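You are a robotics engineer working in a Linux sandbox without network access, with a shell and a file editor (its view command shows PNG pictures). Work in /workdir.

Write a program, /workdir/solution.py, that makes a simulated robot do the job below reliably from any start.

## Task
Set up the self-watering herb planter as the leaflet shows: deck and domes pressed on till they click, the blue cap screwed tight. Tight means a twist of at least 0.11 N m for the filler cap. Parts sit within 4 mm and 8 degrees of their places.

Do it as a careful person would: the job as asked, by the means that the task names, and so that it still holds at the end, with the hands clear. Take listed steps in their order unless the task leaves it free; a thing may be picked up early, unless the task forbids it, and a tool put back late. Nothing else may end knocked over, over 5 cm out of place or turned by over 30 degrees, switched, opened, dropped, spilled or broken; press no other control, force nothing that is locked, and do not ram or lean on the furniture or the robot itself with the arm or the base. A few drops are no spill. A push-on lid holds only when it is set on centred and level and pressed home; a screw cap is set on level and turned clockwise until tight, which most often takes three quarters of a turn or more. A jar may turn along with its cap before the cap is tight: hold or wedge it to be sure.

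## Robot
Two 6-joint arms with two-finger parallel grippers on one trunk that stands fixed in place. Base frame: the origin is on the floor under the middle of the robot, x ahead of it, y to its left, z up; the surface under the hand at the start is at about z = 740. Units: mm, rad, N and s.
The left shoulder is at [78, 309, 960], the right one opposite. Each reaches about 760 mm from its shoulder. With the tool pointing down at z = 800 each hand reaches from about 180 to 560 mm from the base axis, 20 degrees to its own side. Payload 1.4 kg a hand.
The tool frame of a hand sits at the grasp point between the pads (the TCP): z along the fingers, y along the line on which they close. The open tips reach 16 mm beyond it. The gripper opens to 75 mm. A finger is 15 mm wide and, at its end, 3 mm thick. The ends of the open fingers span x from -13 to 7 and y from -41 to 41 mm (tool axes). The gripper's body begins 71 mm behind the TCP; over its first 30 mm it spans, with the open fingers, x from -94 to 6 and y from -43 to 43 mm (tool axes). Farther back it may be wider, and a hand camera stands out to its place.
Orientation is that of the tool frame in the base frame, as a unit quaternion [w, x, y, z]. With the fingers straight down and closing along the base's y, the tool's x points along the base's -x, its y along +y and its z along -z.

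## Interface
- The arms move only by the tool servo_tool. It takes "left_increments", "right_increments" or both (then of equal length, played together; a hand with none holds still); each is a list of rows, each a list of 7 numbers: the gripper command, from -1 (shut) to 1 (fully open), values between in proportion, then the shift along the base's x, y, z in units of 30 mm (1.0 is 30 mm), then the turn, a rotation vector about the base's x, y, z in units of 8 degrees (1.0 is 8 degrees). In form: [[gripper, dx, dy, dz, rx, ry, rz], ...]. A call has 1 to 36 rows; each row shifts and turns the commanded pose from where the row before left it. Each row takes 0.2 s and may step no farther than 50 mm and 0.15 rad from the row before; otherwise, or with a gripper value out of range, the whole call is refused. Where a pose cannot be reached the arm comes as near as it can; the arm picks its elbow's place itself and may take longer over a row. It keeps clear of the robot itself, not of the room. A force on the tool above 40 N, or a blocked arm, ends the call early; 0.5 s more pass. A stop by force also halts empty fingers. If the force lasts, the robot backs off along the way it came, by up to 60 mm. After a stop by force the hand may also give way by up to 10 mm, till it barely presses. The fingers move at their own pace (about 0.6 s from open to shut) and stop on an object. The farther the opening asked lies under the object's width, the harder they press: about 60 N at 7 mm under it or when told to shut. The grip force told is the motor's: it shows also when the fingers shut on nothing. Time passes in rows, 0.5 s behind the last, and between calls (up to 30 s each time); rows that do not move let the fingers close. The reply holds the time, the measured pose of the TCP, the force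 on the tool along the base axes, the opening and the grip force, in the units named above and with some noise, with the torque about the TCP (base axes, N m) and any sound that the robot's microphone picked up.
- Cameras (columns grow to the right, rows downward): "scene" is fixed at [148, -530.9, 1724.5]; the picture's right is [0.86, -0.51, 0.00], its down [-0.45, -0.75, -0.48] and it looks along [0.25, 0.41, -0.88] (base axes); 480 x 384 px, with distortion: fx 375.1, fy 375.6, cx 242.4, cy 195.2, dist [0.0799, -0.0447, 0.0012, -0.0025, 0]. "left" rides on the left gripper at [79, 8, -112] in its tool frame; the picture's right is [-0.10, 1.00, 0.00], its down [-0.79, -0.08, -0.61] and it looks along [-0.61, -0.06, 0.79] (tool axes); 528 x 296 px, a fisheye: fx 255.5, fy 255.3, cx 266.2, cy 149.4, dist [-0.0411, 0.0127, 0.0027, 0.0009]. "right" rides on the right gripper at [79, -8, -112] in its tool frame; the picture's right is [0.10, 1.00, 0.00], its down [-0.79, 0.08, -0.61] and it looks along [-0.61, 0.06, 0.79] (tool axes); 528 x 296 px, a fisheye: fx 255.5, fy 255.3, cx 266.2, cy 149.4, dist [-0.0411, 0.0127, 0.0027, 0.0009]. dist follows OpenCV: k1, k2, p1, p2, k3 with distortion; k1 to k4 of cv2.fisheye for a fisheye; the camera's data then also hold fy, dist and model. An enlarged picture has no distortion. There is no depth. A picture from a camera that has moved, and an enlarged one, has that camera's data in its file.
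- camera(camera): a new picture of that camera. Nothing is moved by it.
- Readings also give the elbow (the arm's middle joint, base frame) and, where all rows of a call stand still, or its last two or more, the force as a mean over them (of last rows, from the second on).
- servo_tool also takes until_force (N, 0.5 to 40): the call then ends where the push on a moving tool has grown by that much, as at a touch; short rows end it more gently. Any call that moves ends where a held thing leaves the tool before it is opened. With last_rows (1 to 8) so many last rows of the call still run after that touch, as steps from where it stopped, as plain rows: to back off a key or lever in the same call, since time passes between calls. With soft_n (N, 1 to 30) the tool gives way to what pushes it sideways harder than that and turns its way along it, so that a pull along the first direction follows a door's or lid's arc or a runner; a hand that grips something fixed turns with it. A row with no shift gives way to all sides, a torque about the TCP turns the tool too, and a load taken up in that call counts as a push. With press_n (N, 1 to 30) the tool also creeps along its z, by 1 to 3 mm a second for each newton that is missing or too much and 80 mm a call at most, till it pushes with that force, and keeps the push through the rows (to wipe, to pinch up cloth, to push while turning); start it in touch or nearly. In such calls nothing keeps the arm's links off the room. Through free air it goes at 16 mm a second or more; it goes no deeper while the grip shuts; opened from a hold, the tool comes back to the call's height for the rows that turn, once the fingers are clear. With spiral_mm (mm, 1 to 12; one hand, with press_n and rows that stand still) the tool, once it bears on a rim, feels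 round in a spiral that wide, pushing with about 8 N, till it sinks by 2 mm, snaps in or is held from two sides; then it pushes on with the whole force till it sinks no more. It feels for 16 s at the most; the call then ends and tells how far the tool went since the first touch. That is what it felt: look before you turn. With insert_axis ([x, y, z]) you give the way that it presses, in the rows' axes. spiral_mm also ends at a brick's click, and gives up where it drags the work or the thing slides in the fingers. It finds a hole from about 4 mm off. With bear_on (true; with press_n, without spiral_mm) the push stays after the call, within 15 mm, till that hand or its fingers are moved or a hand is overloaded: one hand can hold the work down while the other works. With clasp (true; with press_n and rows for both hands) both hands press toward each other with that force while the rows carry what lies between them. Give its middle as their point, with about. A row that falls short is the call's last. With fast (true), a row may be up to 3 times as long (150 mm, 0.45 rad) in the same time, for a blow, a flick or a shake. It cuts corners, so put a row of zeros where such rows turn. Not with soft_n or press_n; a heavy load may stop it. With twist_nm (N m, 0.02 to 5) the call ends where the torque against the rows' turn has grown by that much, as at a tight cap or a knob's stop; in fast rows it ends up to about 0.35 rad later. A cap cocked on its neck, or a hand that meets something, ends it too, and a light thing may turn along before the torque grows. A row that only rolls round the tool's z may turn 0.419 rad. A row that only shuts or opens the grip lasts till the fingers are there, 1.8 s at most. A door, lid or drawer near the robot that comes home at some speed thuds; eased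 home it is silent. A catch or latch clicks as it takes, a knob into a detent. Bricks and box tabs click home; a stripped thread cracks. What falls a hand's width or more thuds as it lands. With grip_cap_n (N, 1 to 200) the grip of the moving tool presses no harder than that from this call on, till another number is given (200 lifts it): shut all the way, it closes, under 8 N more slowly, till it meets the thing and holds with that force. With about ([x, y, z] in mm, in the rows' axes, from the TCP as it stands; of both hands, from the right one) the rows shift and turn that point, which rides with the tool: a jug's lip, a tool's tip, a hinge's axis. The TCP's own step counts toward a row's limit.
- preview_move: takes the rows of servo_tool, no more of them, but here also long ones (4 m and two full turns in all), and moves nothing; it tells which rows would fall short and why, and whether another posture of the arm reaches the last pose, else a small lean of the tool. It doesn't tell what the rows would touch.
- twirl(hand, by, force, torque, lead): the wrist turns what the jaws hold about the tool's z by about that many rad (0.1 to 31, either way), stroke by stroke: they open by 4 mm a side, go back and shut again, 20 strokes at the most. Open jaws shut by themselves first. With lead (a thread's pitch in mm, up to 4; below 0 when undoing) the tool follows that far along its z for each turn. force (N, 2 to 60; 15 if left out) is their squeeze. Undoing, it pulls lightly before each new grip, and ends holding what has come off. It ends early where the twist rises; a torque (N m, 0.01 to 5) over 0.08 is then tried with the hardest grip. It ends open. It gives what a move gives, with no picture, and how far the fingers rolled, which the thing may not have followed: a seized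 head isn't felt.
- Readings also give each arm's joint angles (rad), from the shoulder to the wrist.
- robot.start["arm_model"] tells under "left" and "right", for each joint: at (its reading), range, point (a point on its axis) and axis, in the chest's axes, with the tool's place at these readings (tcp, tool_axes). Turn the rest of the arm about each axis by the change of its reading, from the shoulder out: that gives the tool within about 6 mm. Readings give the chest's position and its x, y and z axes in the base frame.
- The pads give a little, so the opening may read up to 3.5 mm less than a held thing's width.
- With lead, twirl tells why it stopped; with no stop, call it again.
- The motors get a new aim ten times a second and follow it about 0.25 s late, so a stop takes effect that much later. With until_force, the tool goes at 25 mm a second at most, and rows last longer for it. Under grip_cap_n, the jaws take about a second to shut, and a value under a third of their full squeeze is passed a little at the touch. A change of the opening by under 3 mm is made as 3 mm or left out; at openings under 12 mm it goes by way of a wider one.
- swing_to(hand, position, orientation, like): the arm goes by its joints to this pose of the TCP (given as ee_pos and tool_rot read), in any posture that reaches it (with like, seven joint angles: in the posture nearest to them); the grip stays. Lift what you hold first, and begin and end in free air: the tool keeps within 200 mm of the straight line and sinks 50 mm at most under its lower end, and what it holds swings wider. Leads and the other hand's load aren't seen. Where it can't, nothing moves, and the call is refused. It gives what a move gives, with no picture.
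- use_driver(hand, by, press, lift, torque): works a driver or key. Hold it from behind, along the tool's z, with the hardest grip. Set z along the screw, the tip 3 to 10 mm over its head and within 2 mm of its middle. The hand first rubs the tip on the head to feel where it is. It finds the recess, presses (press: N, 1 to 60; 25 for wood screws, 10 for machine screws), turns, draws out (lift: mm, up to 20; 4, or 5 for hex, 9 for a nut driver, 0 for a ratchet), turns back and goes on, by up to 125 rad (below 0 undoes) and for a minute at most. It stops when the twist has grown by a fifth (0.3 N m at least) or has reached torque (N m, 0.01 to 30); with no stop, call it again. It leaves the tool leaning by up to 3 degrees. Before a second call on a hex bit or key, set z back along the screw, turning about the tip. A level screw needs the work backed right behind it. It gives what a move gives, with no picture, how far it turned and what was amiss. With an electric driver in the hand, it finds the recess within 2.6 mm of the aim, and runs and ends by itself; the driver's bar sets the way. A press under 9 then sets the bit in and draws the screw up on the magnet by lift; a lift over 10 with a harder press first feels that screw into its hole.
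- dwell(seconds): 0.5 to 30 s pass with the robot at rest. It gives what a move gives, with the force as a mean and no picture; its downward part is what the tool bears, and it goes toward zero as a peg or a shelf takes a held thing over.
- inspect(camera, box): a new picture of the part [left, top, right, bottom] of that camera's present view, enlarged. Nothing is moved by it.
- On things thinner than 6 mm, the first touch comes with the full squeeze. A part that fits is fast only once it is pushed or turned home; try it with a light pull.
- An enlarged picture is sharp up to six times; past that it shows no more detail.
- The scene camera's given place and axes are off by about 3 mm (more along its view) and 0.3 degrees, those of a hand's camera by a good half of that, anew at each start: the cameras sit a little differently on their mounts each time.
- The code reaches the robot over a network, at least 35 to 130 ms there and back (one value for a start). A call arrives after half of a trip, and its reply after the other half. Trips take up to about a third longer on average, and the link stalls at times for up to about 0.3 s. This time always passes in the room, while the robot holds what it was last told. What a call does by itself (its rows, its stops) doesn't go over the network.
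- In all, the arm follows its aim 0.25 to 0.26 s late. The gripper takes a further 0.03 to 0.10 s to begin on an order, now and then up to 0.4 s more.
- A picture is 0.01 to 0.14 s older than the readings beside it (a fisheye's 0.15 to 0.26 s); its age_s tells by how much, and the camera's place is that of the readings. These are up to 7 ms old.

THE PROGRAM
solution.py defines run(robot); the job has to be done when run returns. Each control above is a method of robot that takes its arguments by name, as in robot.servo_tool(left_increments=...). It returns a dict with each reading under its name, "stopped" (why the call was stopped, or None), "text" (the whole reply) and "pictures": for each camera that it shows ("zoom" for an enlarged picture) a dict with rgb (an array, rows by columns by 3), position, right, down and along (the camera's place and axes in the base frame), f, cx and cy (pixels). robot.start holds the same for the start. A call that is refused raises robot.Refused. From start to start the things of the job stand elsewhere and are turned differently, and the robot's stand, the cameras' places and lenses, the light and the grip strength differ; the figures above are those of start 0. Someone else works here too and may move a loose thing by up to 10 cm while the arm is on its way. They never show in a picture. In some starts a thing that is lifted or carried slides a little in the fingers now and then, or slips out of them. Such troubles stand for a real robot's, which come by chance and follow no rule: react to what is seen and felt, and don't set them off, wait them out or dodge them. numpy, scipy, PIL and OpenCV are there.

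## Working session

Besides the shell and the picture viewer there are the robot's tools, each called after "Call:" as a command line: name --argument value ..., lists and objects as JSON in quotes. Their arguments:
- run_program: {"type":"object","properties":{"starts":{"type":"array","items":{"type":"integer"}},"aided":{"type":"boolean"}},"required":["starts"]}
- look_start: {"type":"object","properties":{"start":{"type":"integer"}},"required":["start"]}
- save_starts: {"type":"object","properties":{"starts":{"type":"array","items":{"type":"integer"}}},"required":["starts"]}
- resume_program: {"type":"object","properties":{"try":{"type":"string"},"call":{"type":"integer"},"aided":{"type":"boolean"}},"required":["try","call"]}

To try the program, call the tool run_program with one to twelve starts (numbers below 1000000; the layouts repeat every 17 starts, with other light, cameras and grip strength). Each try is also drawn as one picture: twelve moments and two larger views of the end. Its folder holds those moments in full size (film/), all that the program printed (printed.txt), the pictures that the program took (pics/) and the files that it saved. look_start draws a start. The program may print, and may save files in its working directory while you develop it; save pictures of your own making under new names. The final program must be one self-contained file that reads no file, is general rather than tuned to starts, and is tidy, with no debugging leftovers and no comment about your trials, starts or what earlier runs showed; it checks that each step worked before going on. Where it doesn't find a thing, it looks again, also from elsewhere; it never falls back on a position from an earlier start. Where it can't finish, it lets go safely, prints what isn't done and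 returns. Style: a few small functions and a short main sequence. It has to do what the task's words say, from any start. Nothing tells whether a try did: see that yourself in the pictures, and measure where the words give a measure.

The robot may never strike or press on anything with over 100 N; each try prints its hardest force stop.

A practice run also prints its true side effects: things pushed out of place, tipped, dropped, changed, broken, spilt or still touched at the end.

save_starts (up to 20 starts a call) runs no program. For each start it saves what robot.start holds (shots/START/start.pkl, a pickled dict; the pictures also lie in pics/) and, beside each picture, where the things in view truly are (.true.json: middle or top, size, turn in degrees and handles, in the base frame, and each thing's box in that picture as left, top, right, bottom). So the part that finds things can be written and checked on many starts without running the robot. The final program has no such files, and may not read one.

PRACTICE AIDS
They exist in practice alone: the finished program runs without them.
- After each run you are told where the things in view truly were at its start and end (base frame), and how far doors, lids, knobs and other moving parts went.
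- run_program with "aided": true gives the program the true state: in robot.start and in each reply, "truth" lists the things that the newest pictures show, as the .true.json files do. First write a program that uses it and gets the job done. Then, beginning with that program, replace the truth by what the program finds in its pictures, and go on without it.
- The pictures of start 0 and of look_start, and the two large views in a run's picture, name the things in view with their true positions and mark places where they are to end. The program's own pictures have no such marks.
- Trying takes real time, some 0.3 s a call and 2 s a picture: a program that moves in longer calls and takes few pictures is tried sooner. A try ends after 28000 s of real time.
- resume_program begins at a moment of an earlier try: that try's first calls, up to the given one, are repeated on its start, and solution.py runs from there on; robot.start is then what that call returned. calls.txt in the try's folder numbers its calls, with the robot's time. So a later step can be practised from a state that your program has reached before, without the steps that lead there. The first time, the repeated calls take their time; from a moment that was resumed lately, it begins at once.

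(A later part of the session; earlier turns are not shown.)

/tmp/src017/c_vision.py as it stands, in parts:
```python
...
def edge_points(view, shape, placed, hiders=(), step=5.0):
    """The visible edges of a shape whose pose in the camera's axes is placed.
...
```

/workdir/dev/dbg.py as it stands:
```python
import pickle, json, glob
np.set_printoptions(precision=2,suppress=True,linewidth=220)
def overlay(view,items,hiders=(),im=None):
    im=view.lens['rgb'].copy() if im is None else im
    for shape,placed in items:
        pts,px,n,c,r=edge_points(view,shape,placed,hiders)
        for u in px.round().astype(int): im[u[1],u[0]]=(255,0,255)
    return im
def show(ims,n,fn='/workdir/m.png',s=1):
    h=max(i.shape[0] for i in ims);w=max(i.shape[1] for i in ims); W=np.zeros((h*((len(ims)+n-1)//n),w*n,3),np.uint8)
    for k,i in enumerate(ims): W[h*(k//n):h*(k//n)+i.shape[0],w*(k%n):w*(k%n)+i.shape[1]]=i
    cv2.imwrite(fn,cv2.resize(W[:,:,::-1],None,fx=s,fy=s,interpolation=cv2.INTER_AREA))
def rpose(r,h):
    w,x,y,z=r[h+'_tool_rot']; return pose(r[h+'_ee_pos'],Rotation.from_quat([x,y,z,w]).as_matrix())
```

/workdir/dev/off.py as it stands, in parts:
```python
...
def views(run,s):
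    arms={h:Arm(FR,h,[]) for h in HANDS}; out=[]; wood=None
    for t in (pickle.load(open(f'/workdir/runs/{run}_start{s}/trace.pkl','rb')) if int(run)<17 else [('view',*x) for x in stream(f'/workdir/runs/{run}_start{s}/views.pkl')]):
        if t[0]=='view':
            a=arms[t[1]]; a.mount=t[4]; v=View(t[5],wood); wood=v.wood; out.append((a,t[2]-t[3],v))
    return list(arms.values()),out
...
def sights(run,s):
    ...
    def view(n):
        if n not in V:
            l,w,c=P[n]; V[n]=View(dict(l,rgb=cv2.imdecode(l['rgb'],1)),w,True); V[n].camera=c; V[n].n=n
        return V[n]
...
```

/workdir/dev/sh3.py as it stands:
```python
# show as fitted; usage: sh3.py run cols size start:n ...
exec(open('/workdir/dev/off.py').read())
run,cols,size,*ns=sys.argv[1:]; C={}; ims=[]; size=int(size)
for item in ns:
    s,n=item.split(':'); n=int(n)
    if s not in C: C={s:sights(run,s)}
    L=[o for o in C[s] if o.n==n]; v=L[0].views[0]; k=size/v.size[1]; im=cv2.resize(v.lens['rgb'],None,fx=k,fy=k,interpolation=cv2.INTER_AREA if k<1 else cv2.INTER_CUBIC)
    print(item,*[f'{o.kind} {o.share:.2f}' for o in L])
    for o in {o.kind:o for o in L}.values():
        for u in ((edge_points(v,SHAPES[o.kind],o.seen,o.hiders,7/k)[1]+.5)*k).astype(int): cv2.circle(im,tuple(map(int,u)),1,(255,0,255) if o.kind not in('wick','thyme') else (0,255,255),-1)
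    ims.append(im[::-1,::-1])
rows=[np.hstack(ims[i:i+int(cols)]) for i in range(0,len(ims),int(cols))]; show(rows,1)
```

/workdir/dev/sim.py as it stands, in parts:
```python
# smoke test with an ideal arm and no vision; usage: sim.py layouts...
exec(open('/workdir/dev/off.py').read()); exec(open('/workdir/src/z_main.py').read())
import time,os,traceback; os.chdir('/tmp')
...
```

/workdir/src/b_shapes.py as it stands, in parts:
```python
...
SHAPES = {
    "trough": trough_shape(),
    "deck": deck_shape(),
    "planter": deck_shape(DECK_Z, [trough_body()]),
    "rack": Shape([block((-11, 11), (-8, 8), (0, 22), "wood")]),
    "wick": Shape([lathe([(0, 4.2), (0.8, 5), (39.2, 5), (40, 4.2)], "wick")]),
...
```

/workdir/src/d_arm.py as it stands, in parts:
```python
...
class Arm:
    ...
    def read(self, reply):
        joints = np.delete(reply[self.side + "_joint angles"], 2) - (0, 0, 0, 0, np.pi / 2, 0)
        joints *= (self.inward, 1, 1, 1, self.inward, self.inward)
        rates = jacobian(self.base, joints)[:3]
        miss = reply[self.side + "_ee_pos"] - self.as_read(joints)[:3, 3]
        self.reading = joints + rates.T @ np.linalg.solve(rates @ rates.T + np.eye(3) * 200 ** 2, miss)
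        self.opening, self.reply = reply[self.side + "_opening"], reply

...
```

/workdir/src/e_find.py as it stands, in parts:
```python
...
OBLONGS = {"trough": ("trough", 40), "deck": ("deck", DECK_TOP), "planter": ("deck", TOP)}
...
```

View /workdir/m.png

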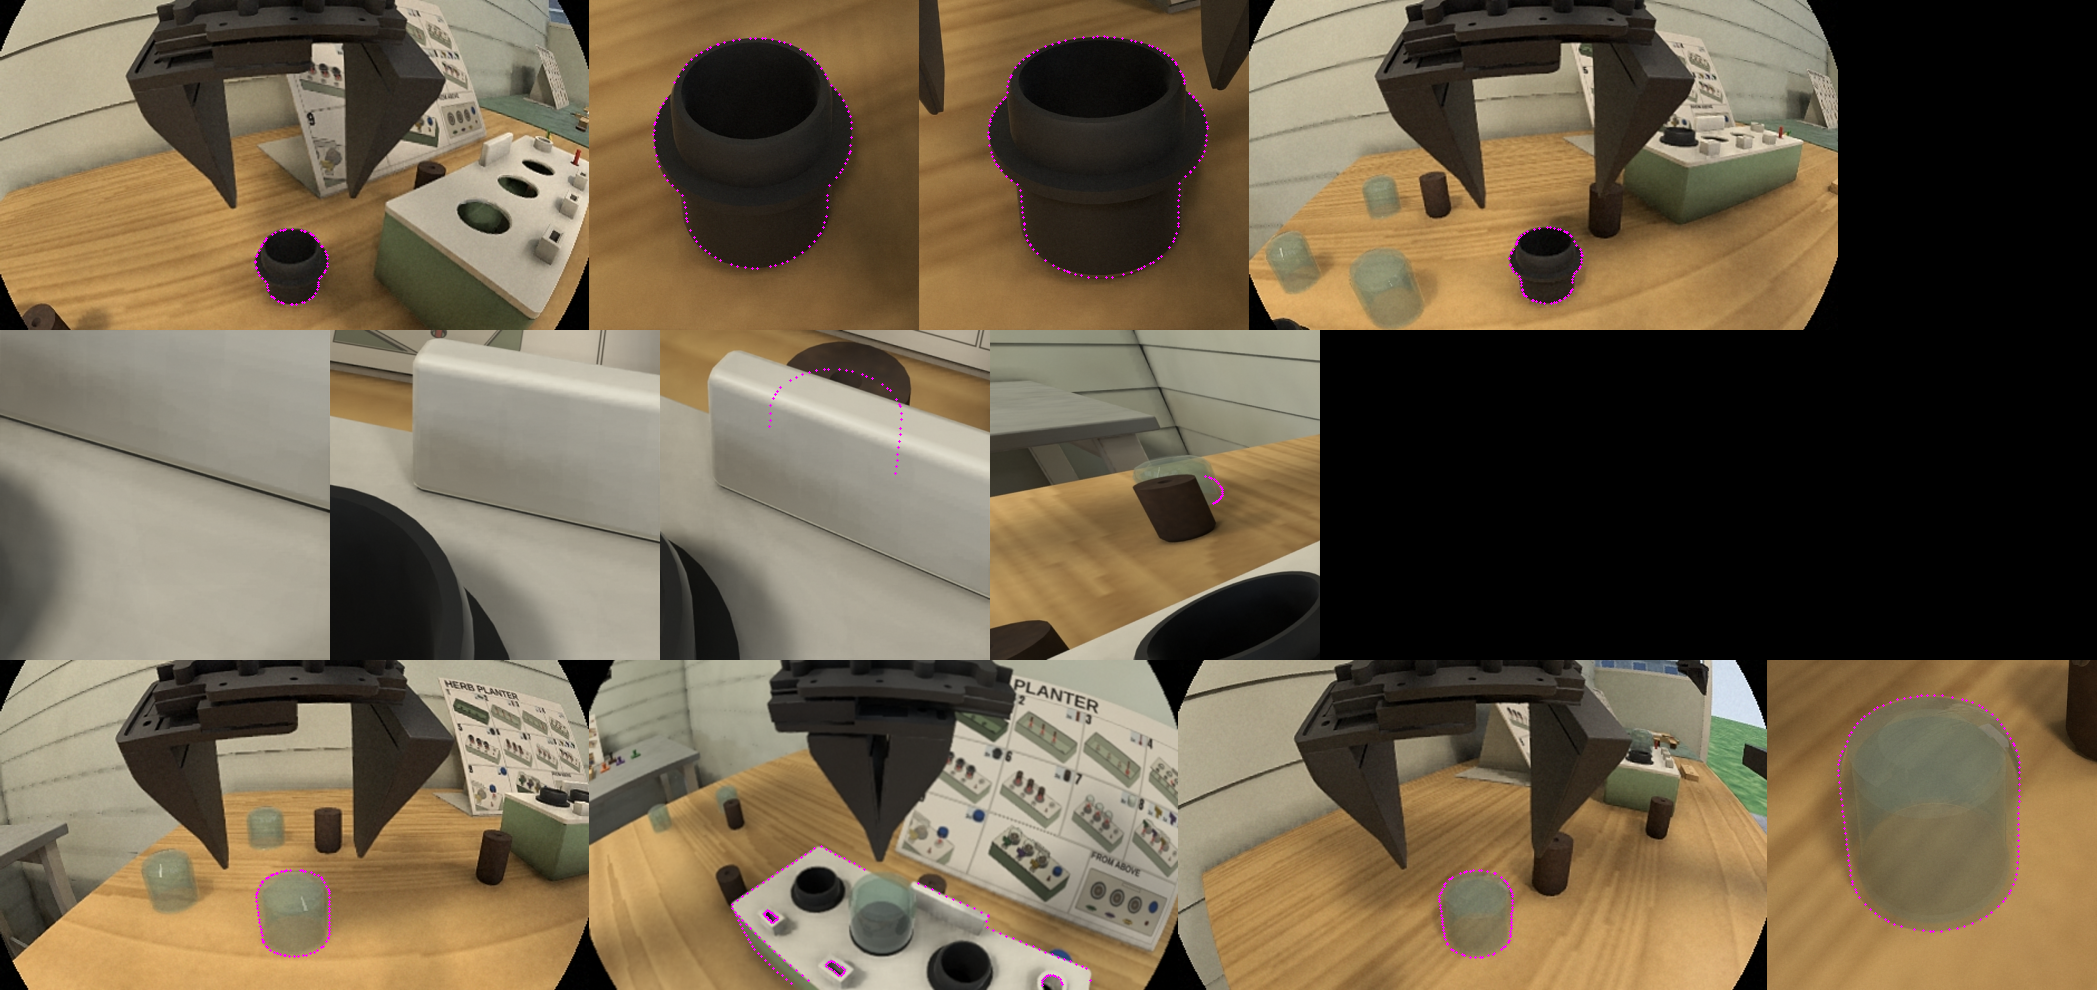

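```bash
cd /workdir && cat src/c_vision.py; python dev/sh3.py 018 4 300 66:111 66:113 66:122 66:126 66:127 66:128 66:131 66:133
```

```text
# ---------------------------------------------------------------- seeing

WOOD = np.array([0.22, -0.45])
# Each colour as ranges of log(red / green), log(blue / green) and log(green), all taken against the table's.
COLOURS = {
    "trough": ((-0.75, -0.24), (-0.12, 0.42), (-1.9, 0.6)),
    "deck": ((-0.30, -0.08), (0.22, 0.58), (-0.35, 1.2)),
    "wick": ((0.17, 0.58), (-0.18, 0.25), (-1.3, 0.25)),
    "float": ((0.62, 3.0), (-0.3, 0.9), (-3.0, 0.1)),
    "cup": ((-0.5, -0.09), (0.24, 0.8), (-4.0, -0.72)),
    "pellet": ((-0.11, 0.28), (0.10, 0.45), (-2.4, -0.55)),
    "dome": ((-0.42, -0.06), (0.08, 0.6), (-0.5, 0.45)),
    "cap": ((-1.6, -0.33), (0.68, 2.0), (-2.4, 0.2)),
    "basil": ((-1.8, -0.36), (-0.6, 0.16), (-1.2, 0.4)),
    "thyme": ((-0.08, 0.7), (0.58, 1.9), (-2.0, 0.1)),
    "mint": ((-0.2, 0.15), (-2.6, -0.45), (-0.6, 0.7)),
    "wood": ((-0.09, 0.12), (-0.25, 0.14), (-1.1, 0.6)),
    "finger": ((-0.45, 0.0), (0.15, 0.8), (-4.0, -0.55)),
}


def tones(rgb):
    log = np.log(rgb + 4)
    return np.stack([log[..., 0] - log[..., 1], log[..., 2] - log[..., 1], log[..., 1]], -1)


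def sample(image, pixels):
    flat = pixels.reshape(-1, 2).astype(np.float32)
    rows = np.resize(flat, (len(flat) // 256 + 1, 256, 2))
    values = cv2.remap(image, rows, None, cv2.INTER_LINEAR, borderMode=cv2.BORDER_REPLICATE)
    return values.reshape(-1, *image.shape[2:])[:len(flat)].reshape(pixels.shape[:-1] + image.shape[2:])


def camera_pose(picture):
    axes = np.array([picture["right"], picture["down"], picture["along"]], float).T
    return pose(picture["position"], Rotation.from_matrix(axes).as_matrix())


def project(lens, points):
    """Pixels of points that are given in the camera's axes."""
    x, y, z = np.moveaxis(points, -1, 0)
    k = lens.get("dist")
    if lens.get("model") == "fisheye":
        off = np.hypot(x, y) + 1e-9
        angle = np.arctan2(off, z)
        scale = angle * np.polyval([k[3], k[2], k[1], k[0], 1], angle ** 2) / off
    else:
        scale = 1 / np.maximum(z, 1.0)
        if k is not None:
            scale = scale * np.polyval([k[1], k[0], 1], np.minimum((x * x + y * y) * scale ** 2, 1.0))
    return np.stack([lens["cx"] + lens["f"] * x * scale, lens["cy"] + lens.get("fy", lens["f"]) * y * scale], -1)


def rays(lens, pixels):
    """Directions, in the camera's axes, of the lines of sight through pixels."""
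    flat = (np.asarray(pixels, float) - (lens["cx"], lens["cy"])) / lens["f"]
    if lens.get("model") != "fisheye":
        return np.c_[flat, np.ones(len(flat))]
    seen = norm(flat, axis=1) + 1e-9
    angle = seen / (1 + lens["dist"][0] * seen ** 2 + lens["dist"][1] * seen ** 4)
    return np.c_[flat * (np.sin(angle) / seen)[:, None], np.cos(angle)]


class View:
    """A picture, with the table's tone in it to judge colours by."""

    def __init__(self, picture, wood=None, enlarged=False):
        self.lens, self.zoom = picture, picture["f"] / 255
        self.rgb = cv2.GaussianBlur(picture["rgb"].astype(np.float32), (0, 0), 0.7)
        self.tones = tones(cv2.GaussianBlur(self.rgb, (0, 0), 0.7))
        self.size = np.array(self.rgb.shape[1::-1])
        self.camera, self.hiders = None, []
        tint = WOOD if wood is None else wood[:2]
        flat = self.tones[::2, ::2].reshape(-1, 3)
        woody = flat[(np.abs(flat[:, :2] - tint) < (0.08, 0.14)).all(1) & (flat[:, 2] > 4)]
        if len(woody) > (0 if wood is None else 0.1 * len(flat)) and not enlarged:
            wood = np.r_[np.median(woody[:, :2], axis=0), np.percentile(woody[:, 2], 60)]
        self.wood = np.r_[WOOD, 4.8] if wood is None else wood

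    def mask(self, colour):
        """How well each pixel has that colour, from 0 to 1."""
        low, high = np.array(COLOURS[colour], np.float32).T + self.wood.astype(np.float32)
        inside = np.minimum(self.tones - low, high - self.tones) / np.float32((0.06, 0.08, 0.2)) + 0.5
        return np.prod(cv2.split(np.clip(inside, 0, 1)), axis=0)

    def likeness(self, colour, pixels):
        """A milder mask at some pixels, which allows for shade and gloss."""
        low, high = np.array(COLOURS[colour]).T
        tone = sample(self.tones, pixels) - self.wood
        excess = np.maximum(np.maximum(low - tone, tone - high) + (0.02, 0.02, 0.1), 0) / (0.13, 0.18, 0.9)
        return np.exp(-(excess ** 2).sum(-1))

    @cached_property
    def clear(self):
        """Which pixels are not covered by the hiders."""
        clear = np.ones(self.rgb.shape[:2], np.float32)
        for solid, frame in self.hiders:
            points = apply(frame, solid.outline(inv(frame)[:3, 3], 6.0)[0])
            if (points[:, 2] > 1).sum() > 2:
                pixels = np.clip(project(self.lens, points[points[:, 2] > 1]), -3000, 3000)
                cv2.fillConvexPoly(clear, cv2.convexHull(pixels.astype(np.int32)), 0)
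        return clear

    def shows(self, points, border=3):
        pixels = project(self.lens, points)
        return (points[:, 2] > 10) & (pixels > border).all(1) & (pixels < self.size - 1 - border).all(1)


def edge_points(view, shape, placed, hiders=(), step=5.0):
    """The visible edges of a shape whose pose in the camera's axes is placed.

    Gives points (in the shape's axes), their pixels, the image normals toward the outer or darker side,
    each point's colour and whether it lies on a rim. Hiders are solids with poses in the camera's axes."""
    eye = inv(placed)[:3, 3]
    distance = norm(shape.points - eye, axis=1).mean()
    spacing = np.clip(step * distance / view.lens["f"], shape.radius / 60, max(shape.radius / 8, 1.5))
    groups = []
    for solid in shape.solids:
        points, tangents, outward = solid.outline(eye, spacing)
        keep = view.shows(apply(placed, points))
        for other in shape.solids:
            if other is not solid:
                keep[keep] = ~other.hides(eye, points[keep], 0.3, 9.0 if other.colour == solid.colour else 0.98)
        groups.append((points[keep], tangents[keep], outward[keep], solid.colour, False))
    for points, tangents, outward, colour, half in shape.rims:
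        keep = view.shows(apply(placed, points)) & (eye[2] - points[:, 2] > 0.25 * norm(eye - points, axis=1))
        keep &= half * ((points - eye) * outward).sum(1) >= 0
        for wall in shape.walls:
            keep[keep] = ~wall.hides(eye, points[keep])
        groups.append((points[keep], tangents[keep], outward[keep], colour, True))
    points, tangents, outward = (np.vstack([group[k] for group in groups]) for k in range(3))
    colours, on_rim = (np.concatenate([np.full(len(group[0]), group[k]) for group in groups]) for k in (3, 4))
    keep = np.ones(len(points), bool)
    for solid, frame in hiders:
        local = inv(frame)
        keep[keep] = ~solid.hides(local[:3, 3], apply(local @ placed, points[keep]), 1.0)
    points = points[keep]
    pixels = project(view.lens, apply(placed, points))
    along, out = (project(view.lens, apply(placed, points + 0.1 * way[keep])) - pixels for way in (tangents, outward))
    normals = along[:, ::-1] * (1, -1) / (norm(along, axis=1)[:, None] + 1e-9)
    normals *= np.sign((normals * out).sum(1))[:, None]
    return points, pixels, normals, colours[keep], on_rim[keep]


def edge_strength(view, pixels, normals, colours, on_rim, offsets):
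    """How much the picture looks like each edge at offsets (half a pixel apart) along its normal."""
    spots = pixels[:, None] + offsets[None, :, None] * normals[:, None]
    value = np.sqrt(sample(view.rgb, spots) + 2)
    change = np.zeros(value.shape)
    change[:, 2:-2] = value[:, 4:] - value[:, :-4]
    own = np.zeros(value.shape[:2])
    for colour in set(colours):
        own[colours == colour] = view.likeness(colour, spots[colours == colour])
    inner = np.maximum(np.roll(own, 4, axis=1), np.roll(own, 7, axis=1))
    outer = np.minimum(np.roll(own, -5, axis=1), np.roll(own, -8, axis=1))
    slope = np.where(on_rim[:, None], np.maximum(-change.sum(2), 0) / 1.73, norm(change, axis=2))
    weight = np.sqrt(inner) * np.where(on_rim[:, None], 1, 0.25 + 0.75 * np.clip(1 - outer / (inner + 0.02), 0, 1))
    weight[:, :8] = weight[:, -8:] = 0
    return slope, weight


def match_edges(view, shape, placed, hiders, span):
    """For each visible edge point the three likeliest places of the edge within span pixels."""
    points, pixels, normals, colours, on_rim = edge_points(view, shape, placed, hiders)
    if not len(points):
        return None
    offsets = np.arange(-np.ceil(span) - 4, np.ceil(span) + 4.1, 0.5)
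    slope, weight = edge_strength(view, pixels, normals, colours, on_rim, offsets)
    before, after = np.roll(slope, 1, axis=1), np.roll(slope, -1, axis=1)
    score = np.where((slope >= before) & (slope > after), weight * slope ** 2 / (slope ** 2 + 0.5 ** 2), 0)
    best = np.argsort(-score, axis=1)[:, :3]
    score, slope, before, after = (np.take_along_axis(v, best, 1) for v in (score, slope, before, after))
    places = offsets[best] + 0.25 * (after - before) / np.maximum(2 * slope - before - after, 1e-6)
    return view, points, normals, places + (pixels * normals).sum(1)[:, None], np.where(score > 0.12, score, 0)


def slide_onto(view, shape, placed, hiders, span):
    """Turns the line of sight by up to span pixels till the shape's outline lies on its colour."""
    _, pixels, normals, colours, on_rim = edge_points(view, shape, placed, hiders, 8.0)
    if (~on_rim).sum() < 8:
        return placed
    span *= view.zoom
    step = max(1.5, span / 20)
    grid = np.arange(-span, span + 0.1, step)
    shifts = np.stack(np.meshgrid(grid, grid), -1).reshape(-1, 2)
    score = -0.1 * (~on_rim).sum() * (norm(shifts, axis=1) / span) ** 2
    for colour in set(colours[~on_rim]):
        chosen = (colours == colour) & ~on_rim
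        mask = cv2.GaussianBlur(view.mask(colour), (0, 0), step / 2)
        for side in (1, -1):
            spots = (pixels - side * (1 + step) * normals)[chosen][:, None] + shifts
            score += side * sample(mask, spots).sum(0)
    lens, middle = view.lens, pixels.mean(0)
    old, new = (np.r_[(p - (lens["cx"], lens["cy"])) / lens["f"], 1] for p in (middle, middle + shifts[score.argmax()]))
    return pose(axes=turn(np.cross(old, new) / norm(old) / norm(new))) @ placed


def edge_misses(match, placed, swell, scale):
    """How far each edge lies from its likeliest place, how that changes with the pose, and how far to trust it."""
    view, points, normals, places, scores = match
    moved = apply(placed, points)
    steps = np.eye(3)[:, None] * 1e-3
    now = (project(view.lens, moved) * normals).sum(1)
    rates = ((project(view.lens, moved + steps) * normals).sum(2) - now).T @ placed[:3, :3] / 1e-3
    misses = places - now[:, None] - swell
    weights = scores / (1 + (misses / scale) ** 2) ** 2 / max(scale, 1.0) ** 2
    best = np.arange(len(points)), weights.argmax(1)
    return misses[best], np.c_[rates, np.cross(points, rates), np.ones(len(points))], weights[best]


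def fit_shape(views, shape, guess, doubt, hiders=(), span=8.0, prior=None):
    """Fits a shape's pose (in the camera's axes) to the edges in pictures from one place.

    Doubt is how far (mm, rad, in the shape's own axes) the pose may lie from the prior, or else the guess; span is
    how far to seek, in pixels of a plain picture. Blur may swell all edges alike, so that is fitted too.
    Gives the pose, the share of the edges that were found, and the pose's covariance."""
    placed, prior, swell = guess.copy(), guess if prior is None else prior, 0.0
    stiffness = np.diag(1 / np.r_[doubt[:5], 0.001 if shape.round else doubt[5], 0.5] ** 2)
    for widths in np.geomspace([max(span * view.zoom, 3.0) for view in views], 2.0, 5):
        matches = [(match_edges(view, shape, placed, hiders, width), width) for view, width in zip(views, widths)]
        if not any(match for match, _ in matches):
            return guess, 0.0, inv(stiffness)[:6, :6]
        for part in np.geomspace(0.67, 0.27, 4):
            misses, rates, weights = map(np.concatenate, zip(*(edge_misses(match, placed, swell, max(part * width, 0.6))
                                                              for match, width in matches if match)))
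            information = rates.T @ (rates * weights[:, None]) + stiffness
            pull = rates.T @ (misses * weights) + stiffness @ np.r_[gap(np.eye(4), inv(placed) @ prior), -swell]
            step = np.linalg.solve(information, pull)
            placed, swell = placed @ nudge(step[:6]), swell + step[6]
    return placed, ((weights > 0) & (np.abs(misses) < 1.5)).sum() / max(len(misses), 20), inv(information)[:6, :6]
66:111 dome 0.95
66:113 planter 0.99 planter 0.99
66:122 planter 1.00
66:126 dome 0.00
66:127 dome 0.96
66:128 dome 0.92
66:131 dome 1.00
66:133 dome 0.95
```

View /workdir/m.png

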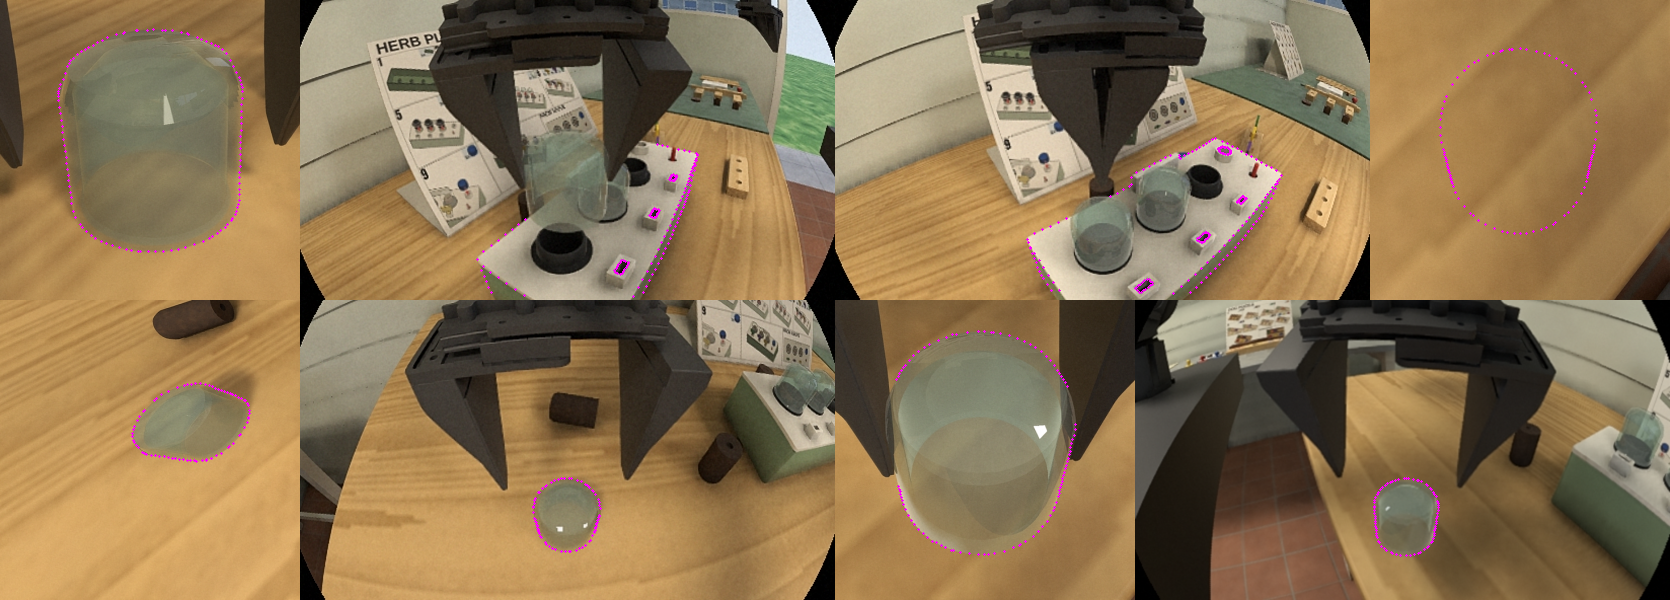

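```bash
cd /workdir && cat > /tmp/t.py <<'E'
exec(open('/workdir/dev/off.py').read())
import collections
R=collections.defaultdict(list)
for s in (66,74,72):
    for o in sights('018',s):
        if o.kind in OBLONGS or o.share<.55: continue
        v=o.views[0]; a=len(edge_points(v,SHAPES[o.kind],o.seen,o.hiders)[0]); b=len(edge_points(v,SHAPES[o.kind],o.seen)[0])
        R[o.kind].append((round(a/max(b,1),2),s,o.n,round(o.share,2),'D'*(o.doubt[0]==12)))
for k,l in R.items():
    l.sort(); print(k,len(l),[(a,s,n,float(sh)) for a,s,n,sh,d in l[:6]]); print('    D',[(a,s,n,float(sh)) for a,s,n,sh,d in l if d])
E
OMP_NUM_THREADS=1 python /tmp/t.py; python dev/lg.py 018 74 pellets domes | cut -c1-700
```

```text
pellet@512,260,740 L28 w32 >567,162,800 c2.04 a(2,-1,-1) g30.4 h#90(0,0,0,0,-1,0) O(0,-2,33,0) I(2,-1,18,0) D(-1,-1,-6,1) L#94(1,-1,-2,0)
pellet@408,260,740 L35 w32 >563,21,799 c2.22 ~97pe.05 a(4,0,-2) g0.0
pellet@409,262,740 L35 w32 >563,21,799 c2.22 ~98pe.15 {find pellet [409.1 262.4 739.8]} ~99pe.03 {found pellet [530.8 330.9 758.4] 94.72}
pellet@531,331,758 L-45 w32 >388,324,740 c4.8 ~101pe.00 {find pellet [530.8 330.9 758.4]} ~102pe.00 ~103pe.22 {found pellet [562.9 318.5 755.3] 78.38}
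pellet@563,318,755 L-45 w32 >388,324,740 c4.69 ~105pe.09 {find pellet [562.9 318.5 755.3]} ~106pe.02 ~107pe.12 ~108pe.00 ~109pe.36 ~110pe.41 ~111pe.02 {found pellet [352.8 299.  735.5] 0.57}
pellet@353,299,736 L35 w32 >563,21,799 c2.61 a(6,2,-3) a(4,0,1) g30.4 h#118(-2,0,2,0,0,0) O(-2,1,29,0) I(2,0,18,1) D(0,-1,-6,1) L#122(1,1,-2,0)
pellet@476,320,740 L28 w32 >566,90,799 c2.05 a(3,3,-1) g30.4 h#127(-2,-1,0,0,0,0) O(3,1,32,0) I(3,0,19,0) D(0,0,-5,1) L#131(2,0,-2,0)Traceback (most recent call last):
  File "/tmp/t.py", line 8, in <module>
    R[o.kind].append((round(a/max(b,1),2),s,o.n,round(o.share,2),'D'*(o.doubt[0]==12)))
                                                                 ~~~^^~~~~~~~~~~~~~~~
TypeError: can't multiply sequence by non-int of type 'numpy.bool'
```

```bash
cd /workdir && sed -i "s/'D'\*(o.doubt\[0\]==12)/bool(o.doubt[0]==12)/" /tmp/t.py && OMP_NUM_THREADS=1 python /tmp/t.py; python dev/sh3.py 018 5 300 74:95 74:96 74:97 74:98 74:100 74:101 74:104 74:105 74:112 74:113
```

```text
74:95 pellet 1.00
74:96 pellet 0.95
74:97 pellet 0.05
74:98 pellet 0.15
74:100 pellet 0.93
74:101 pellet 0.00
74:104 pellet 0.70
74:105 pellet 0.09
74:112 pellet 1.00
74:113 pellet 1.00bash: 30019 Killed                     OMP_NUM_THREADS=1 python /tmp/t.py
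```

View /workdir/m.png

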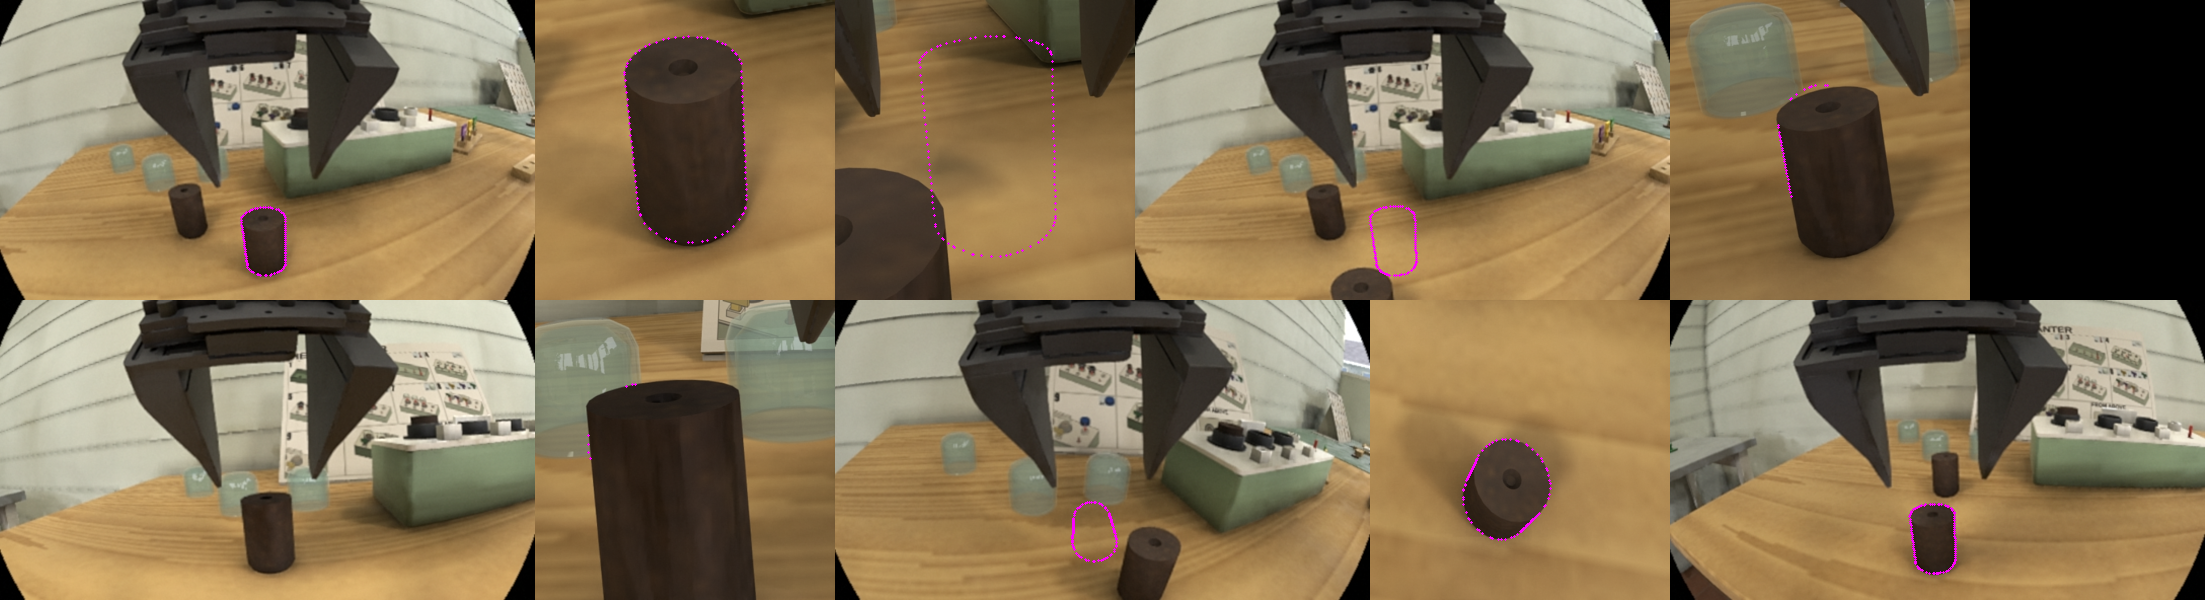

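```bash
cd /workdir && sed -i "s/        if n not in V:/        if len(V)>6: V.clear()\n        if n not in V:/" dev/off.py && OMP_NUM_THREADS=1 python /tmp/t.py
```

```text
wick 93 [(0.07, 72, 28, 0.55), (0.15, 72, 26, 0.64), (0.16, 72, 26, 0.7), (0.16, 72, 30, 0.56), (0.16, 72, 30, 0.56), (0.16, 72, 30, 0.56)]
    D [(1.0, 72, 35, 0.67), (1.0, 72, 36, 0.99)]
float 19 [(0.51, 74, 40, 0.86), (0.58, 66, 32, 0.95), (0.58, 66, 37, 0.95), (0.6, 66, 34, 0.86), (0.6, 72, 65, 1.0), (0.61, 74, 43, 0.98)]
    D []
cup 81 [(0.11, 66, 142, 0.8), (0.15, 74, 154, 1.0), (0.16, 66, 116, 1.0), (0.17, 74, 140, 1.0), (0.19, 66, 140, 1.0), (0.19, 72, 143, 0.97)]
    D []
pellet 47 [(0.07, 74, 104, 0.7), (0.15, 66, 80, 0.6), (0.23, 66, 81, 0.98), (0.23, 66, 94, 0.77), (0.33, 74, 131, 0.97), (0.34, 72, 116, 1.0)]
    D [(0.07, 74, 104, 0.7), (0.23, 66, 94, 0.77), (0.35, 74, 100, 0.93), (0.69, 66, 91, 1.0), (0.76, 66, 89, 0.64), (1.0, 74, 112, 1.0)]
dome 86 [(0.47, 74, 156, 0.93), (0.55, 66, 118, 0.96), (0.62, 72, 159, 0.95), (0.62, 74, 171, 0.89), (0.67, 74, 174, 0.73), (0.75, 74, 136, 0.89)]
    D [(1.0, 66, 127, 0.96)]
basil 29 [(0.19, 72, 286, 1.0), (0.43, 66, 156, 0.95), (0.44, 74, 183, 0.98), (0.44, 74, 194, 0.93), (0.5, 72, 284, 0.97), (0.65, 72, 289, 0.96)]
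    D []
thyme 64 [(0.19, 72, 227, 0.93), (0.19, 72, 274, 1.0), (0.2, 72, 262, 1.0), (0.33, 72, 269, 0.87), (0.34, 72, 268, 0.94), (0.37, 72, 272, 1.0)]
    D []
mint 37 [(0.19, 72, 189, 0.75), (0.36, 72, 183, 0.94), (0.36, 72, 185, 0.89), (0.38, 72, 187, 0.9), (0.42, 74, 233, 0.96), (0.43, 74, 222, 0.83)]
    D []
cap 88 [(0.4, 66, 185, 0.56), (0.41, 66, 184, 0.57), (0.45, 66, 188, 0.87), (0.53, 72, 298, 0.9), (0.6, 74, 288, 0.88), (0.63, 66, 220, 0.97)]
    D [(0.4, 66, 185, 0.56), (0.84, 66, 186, 0.96)]
```

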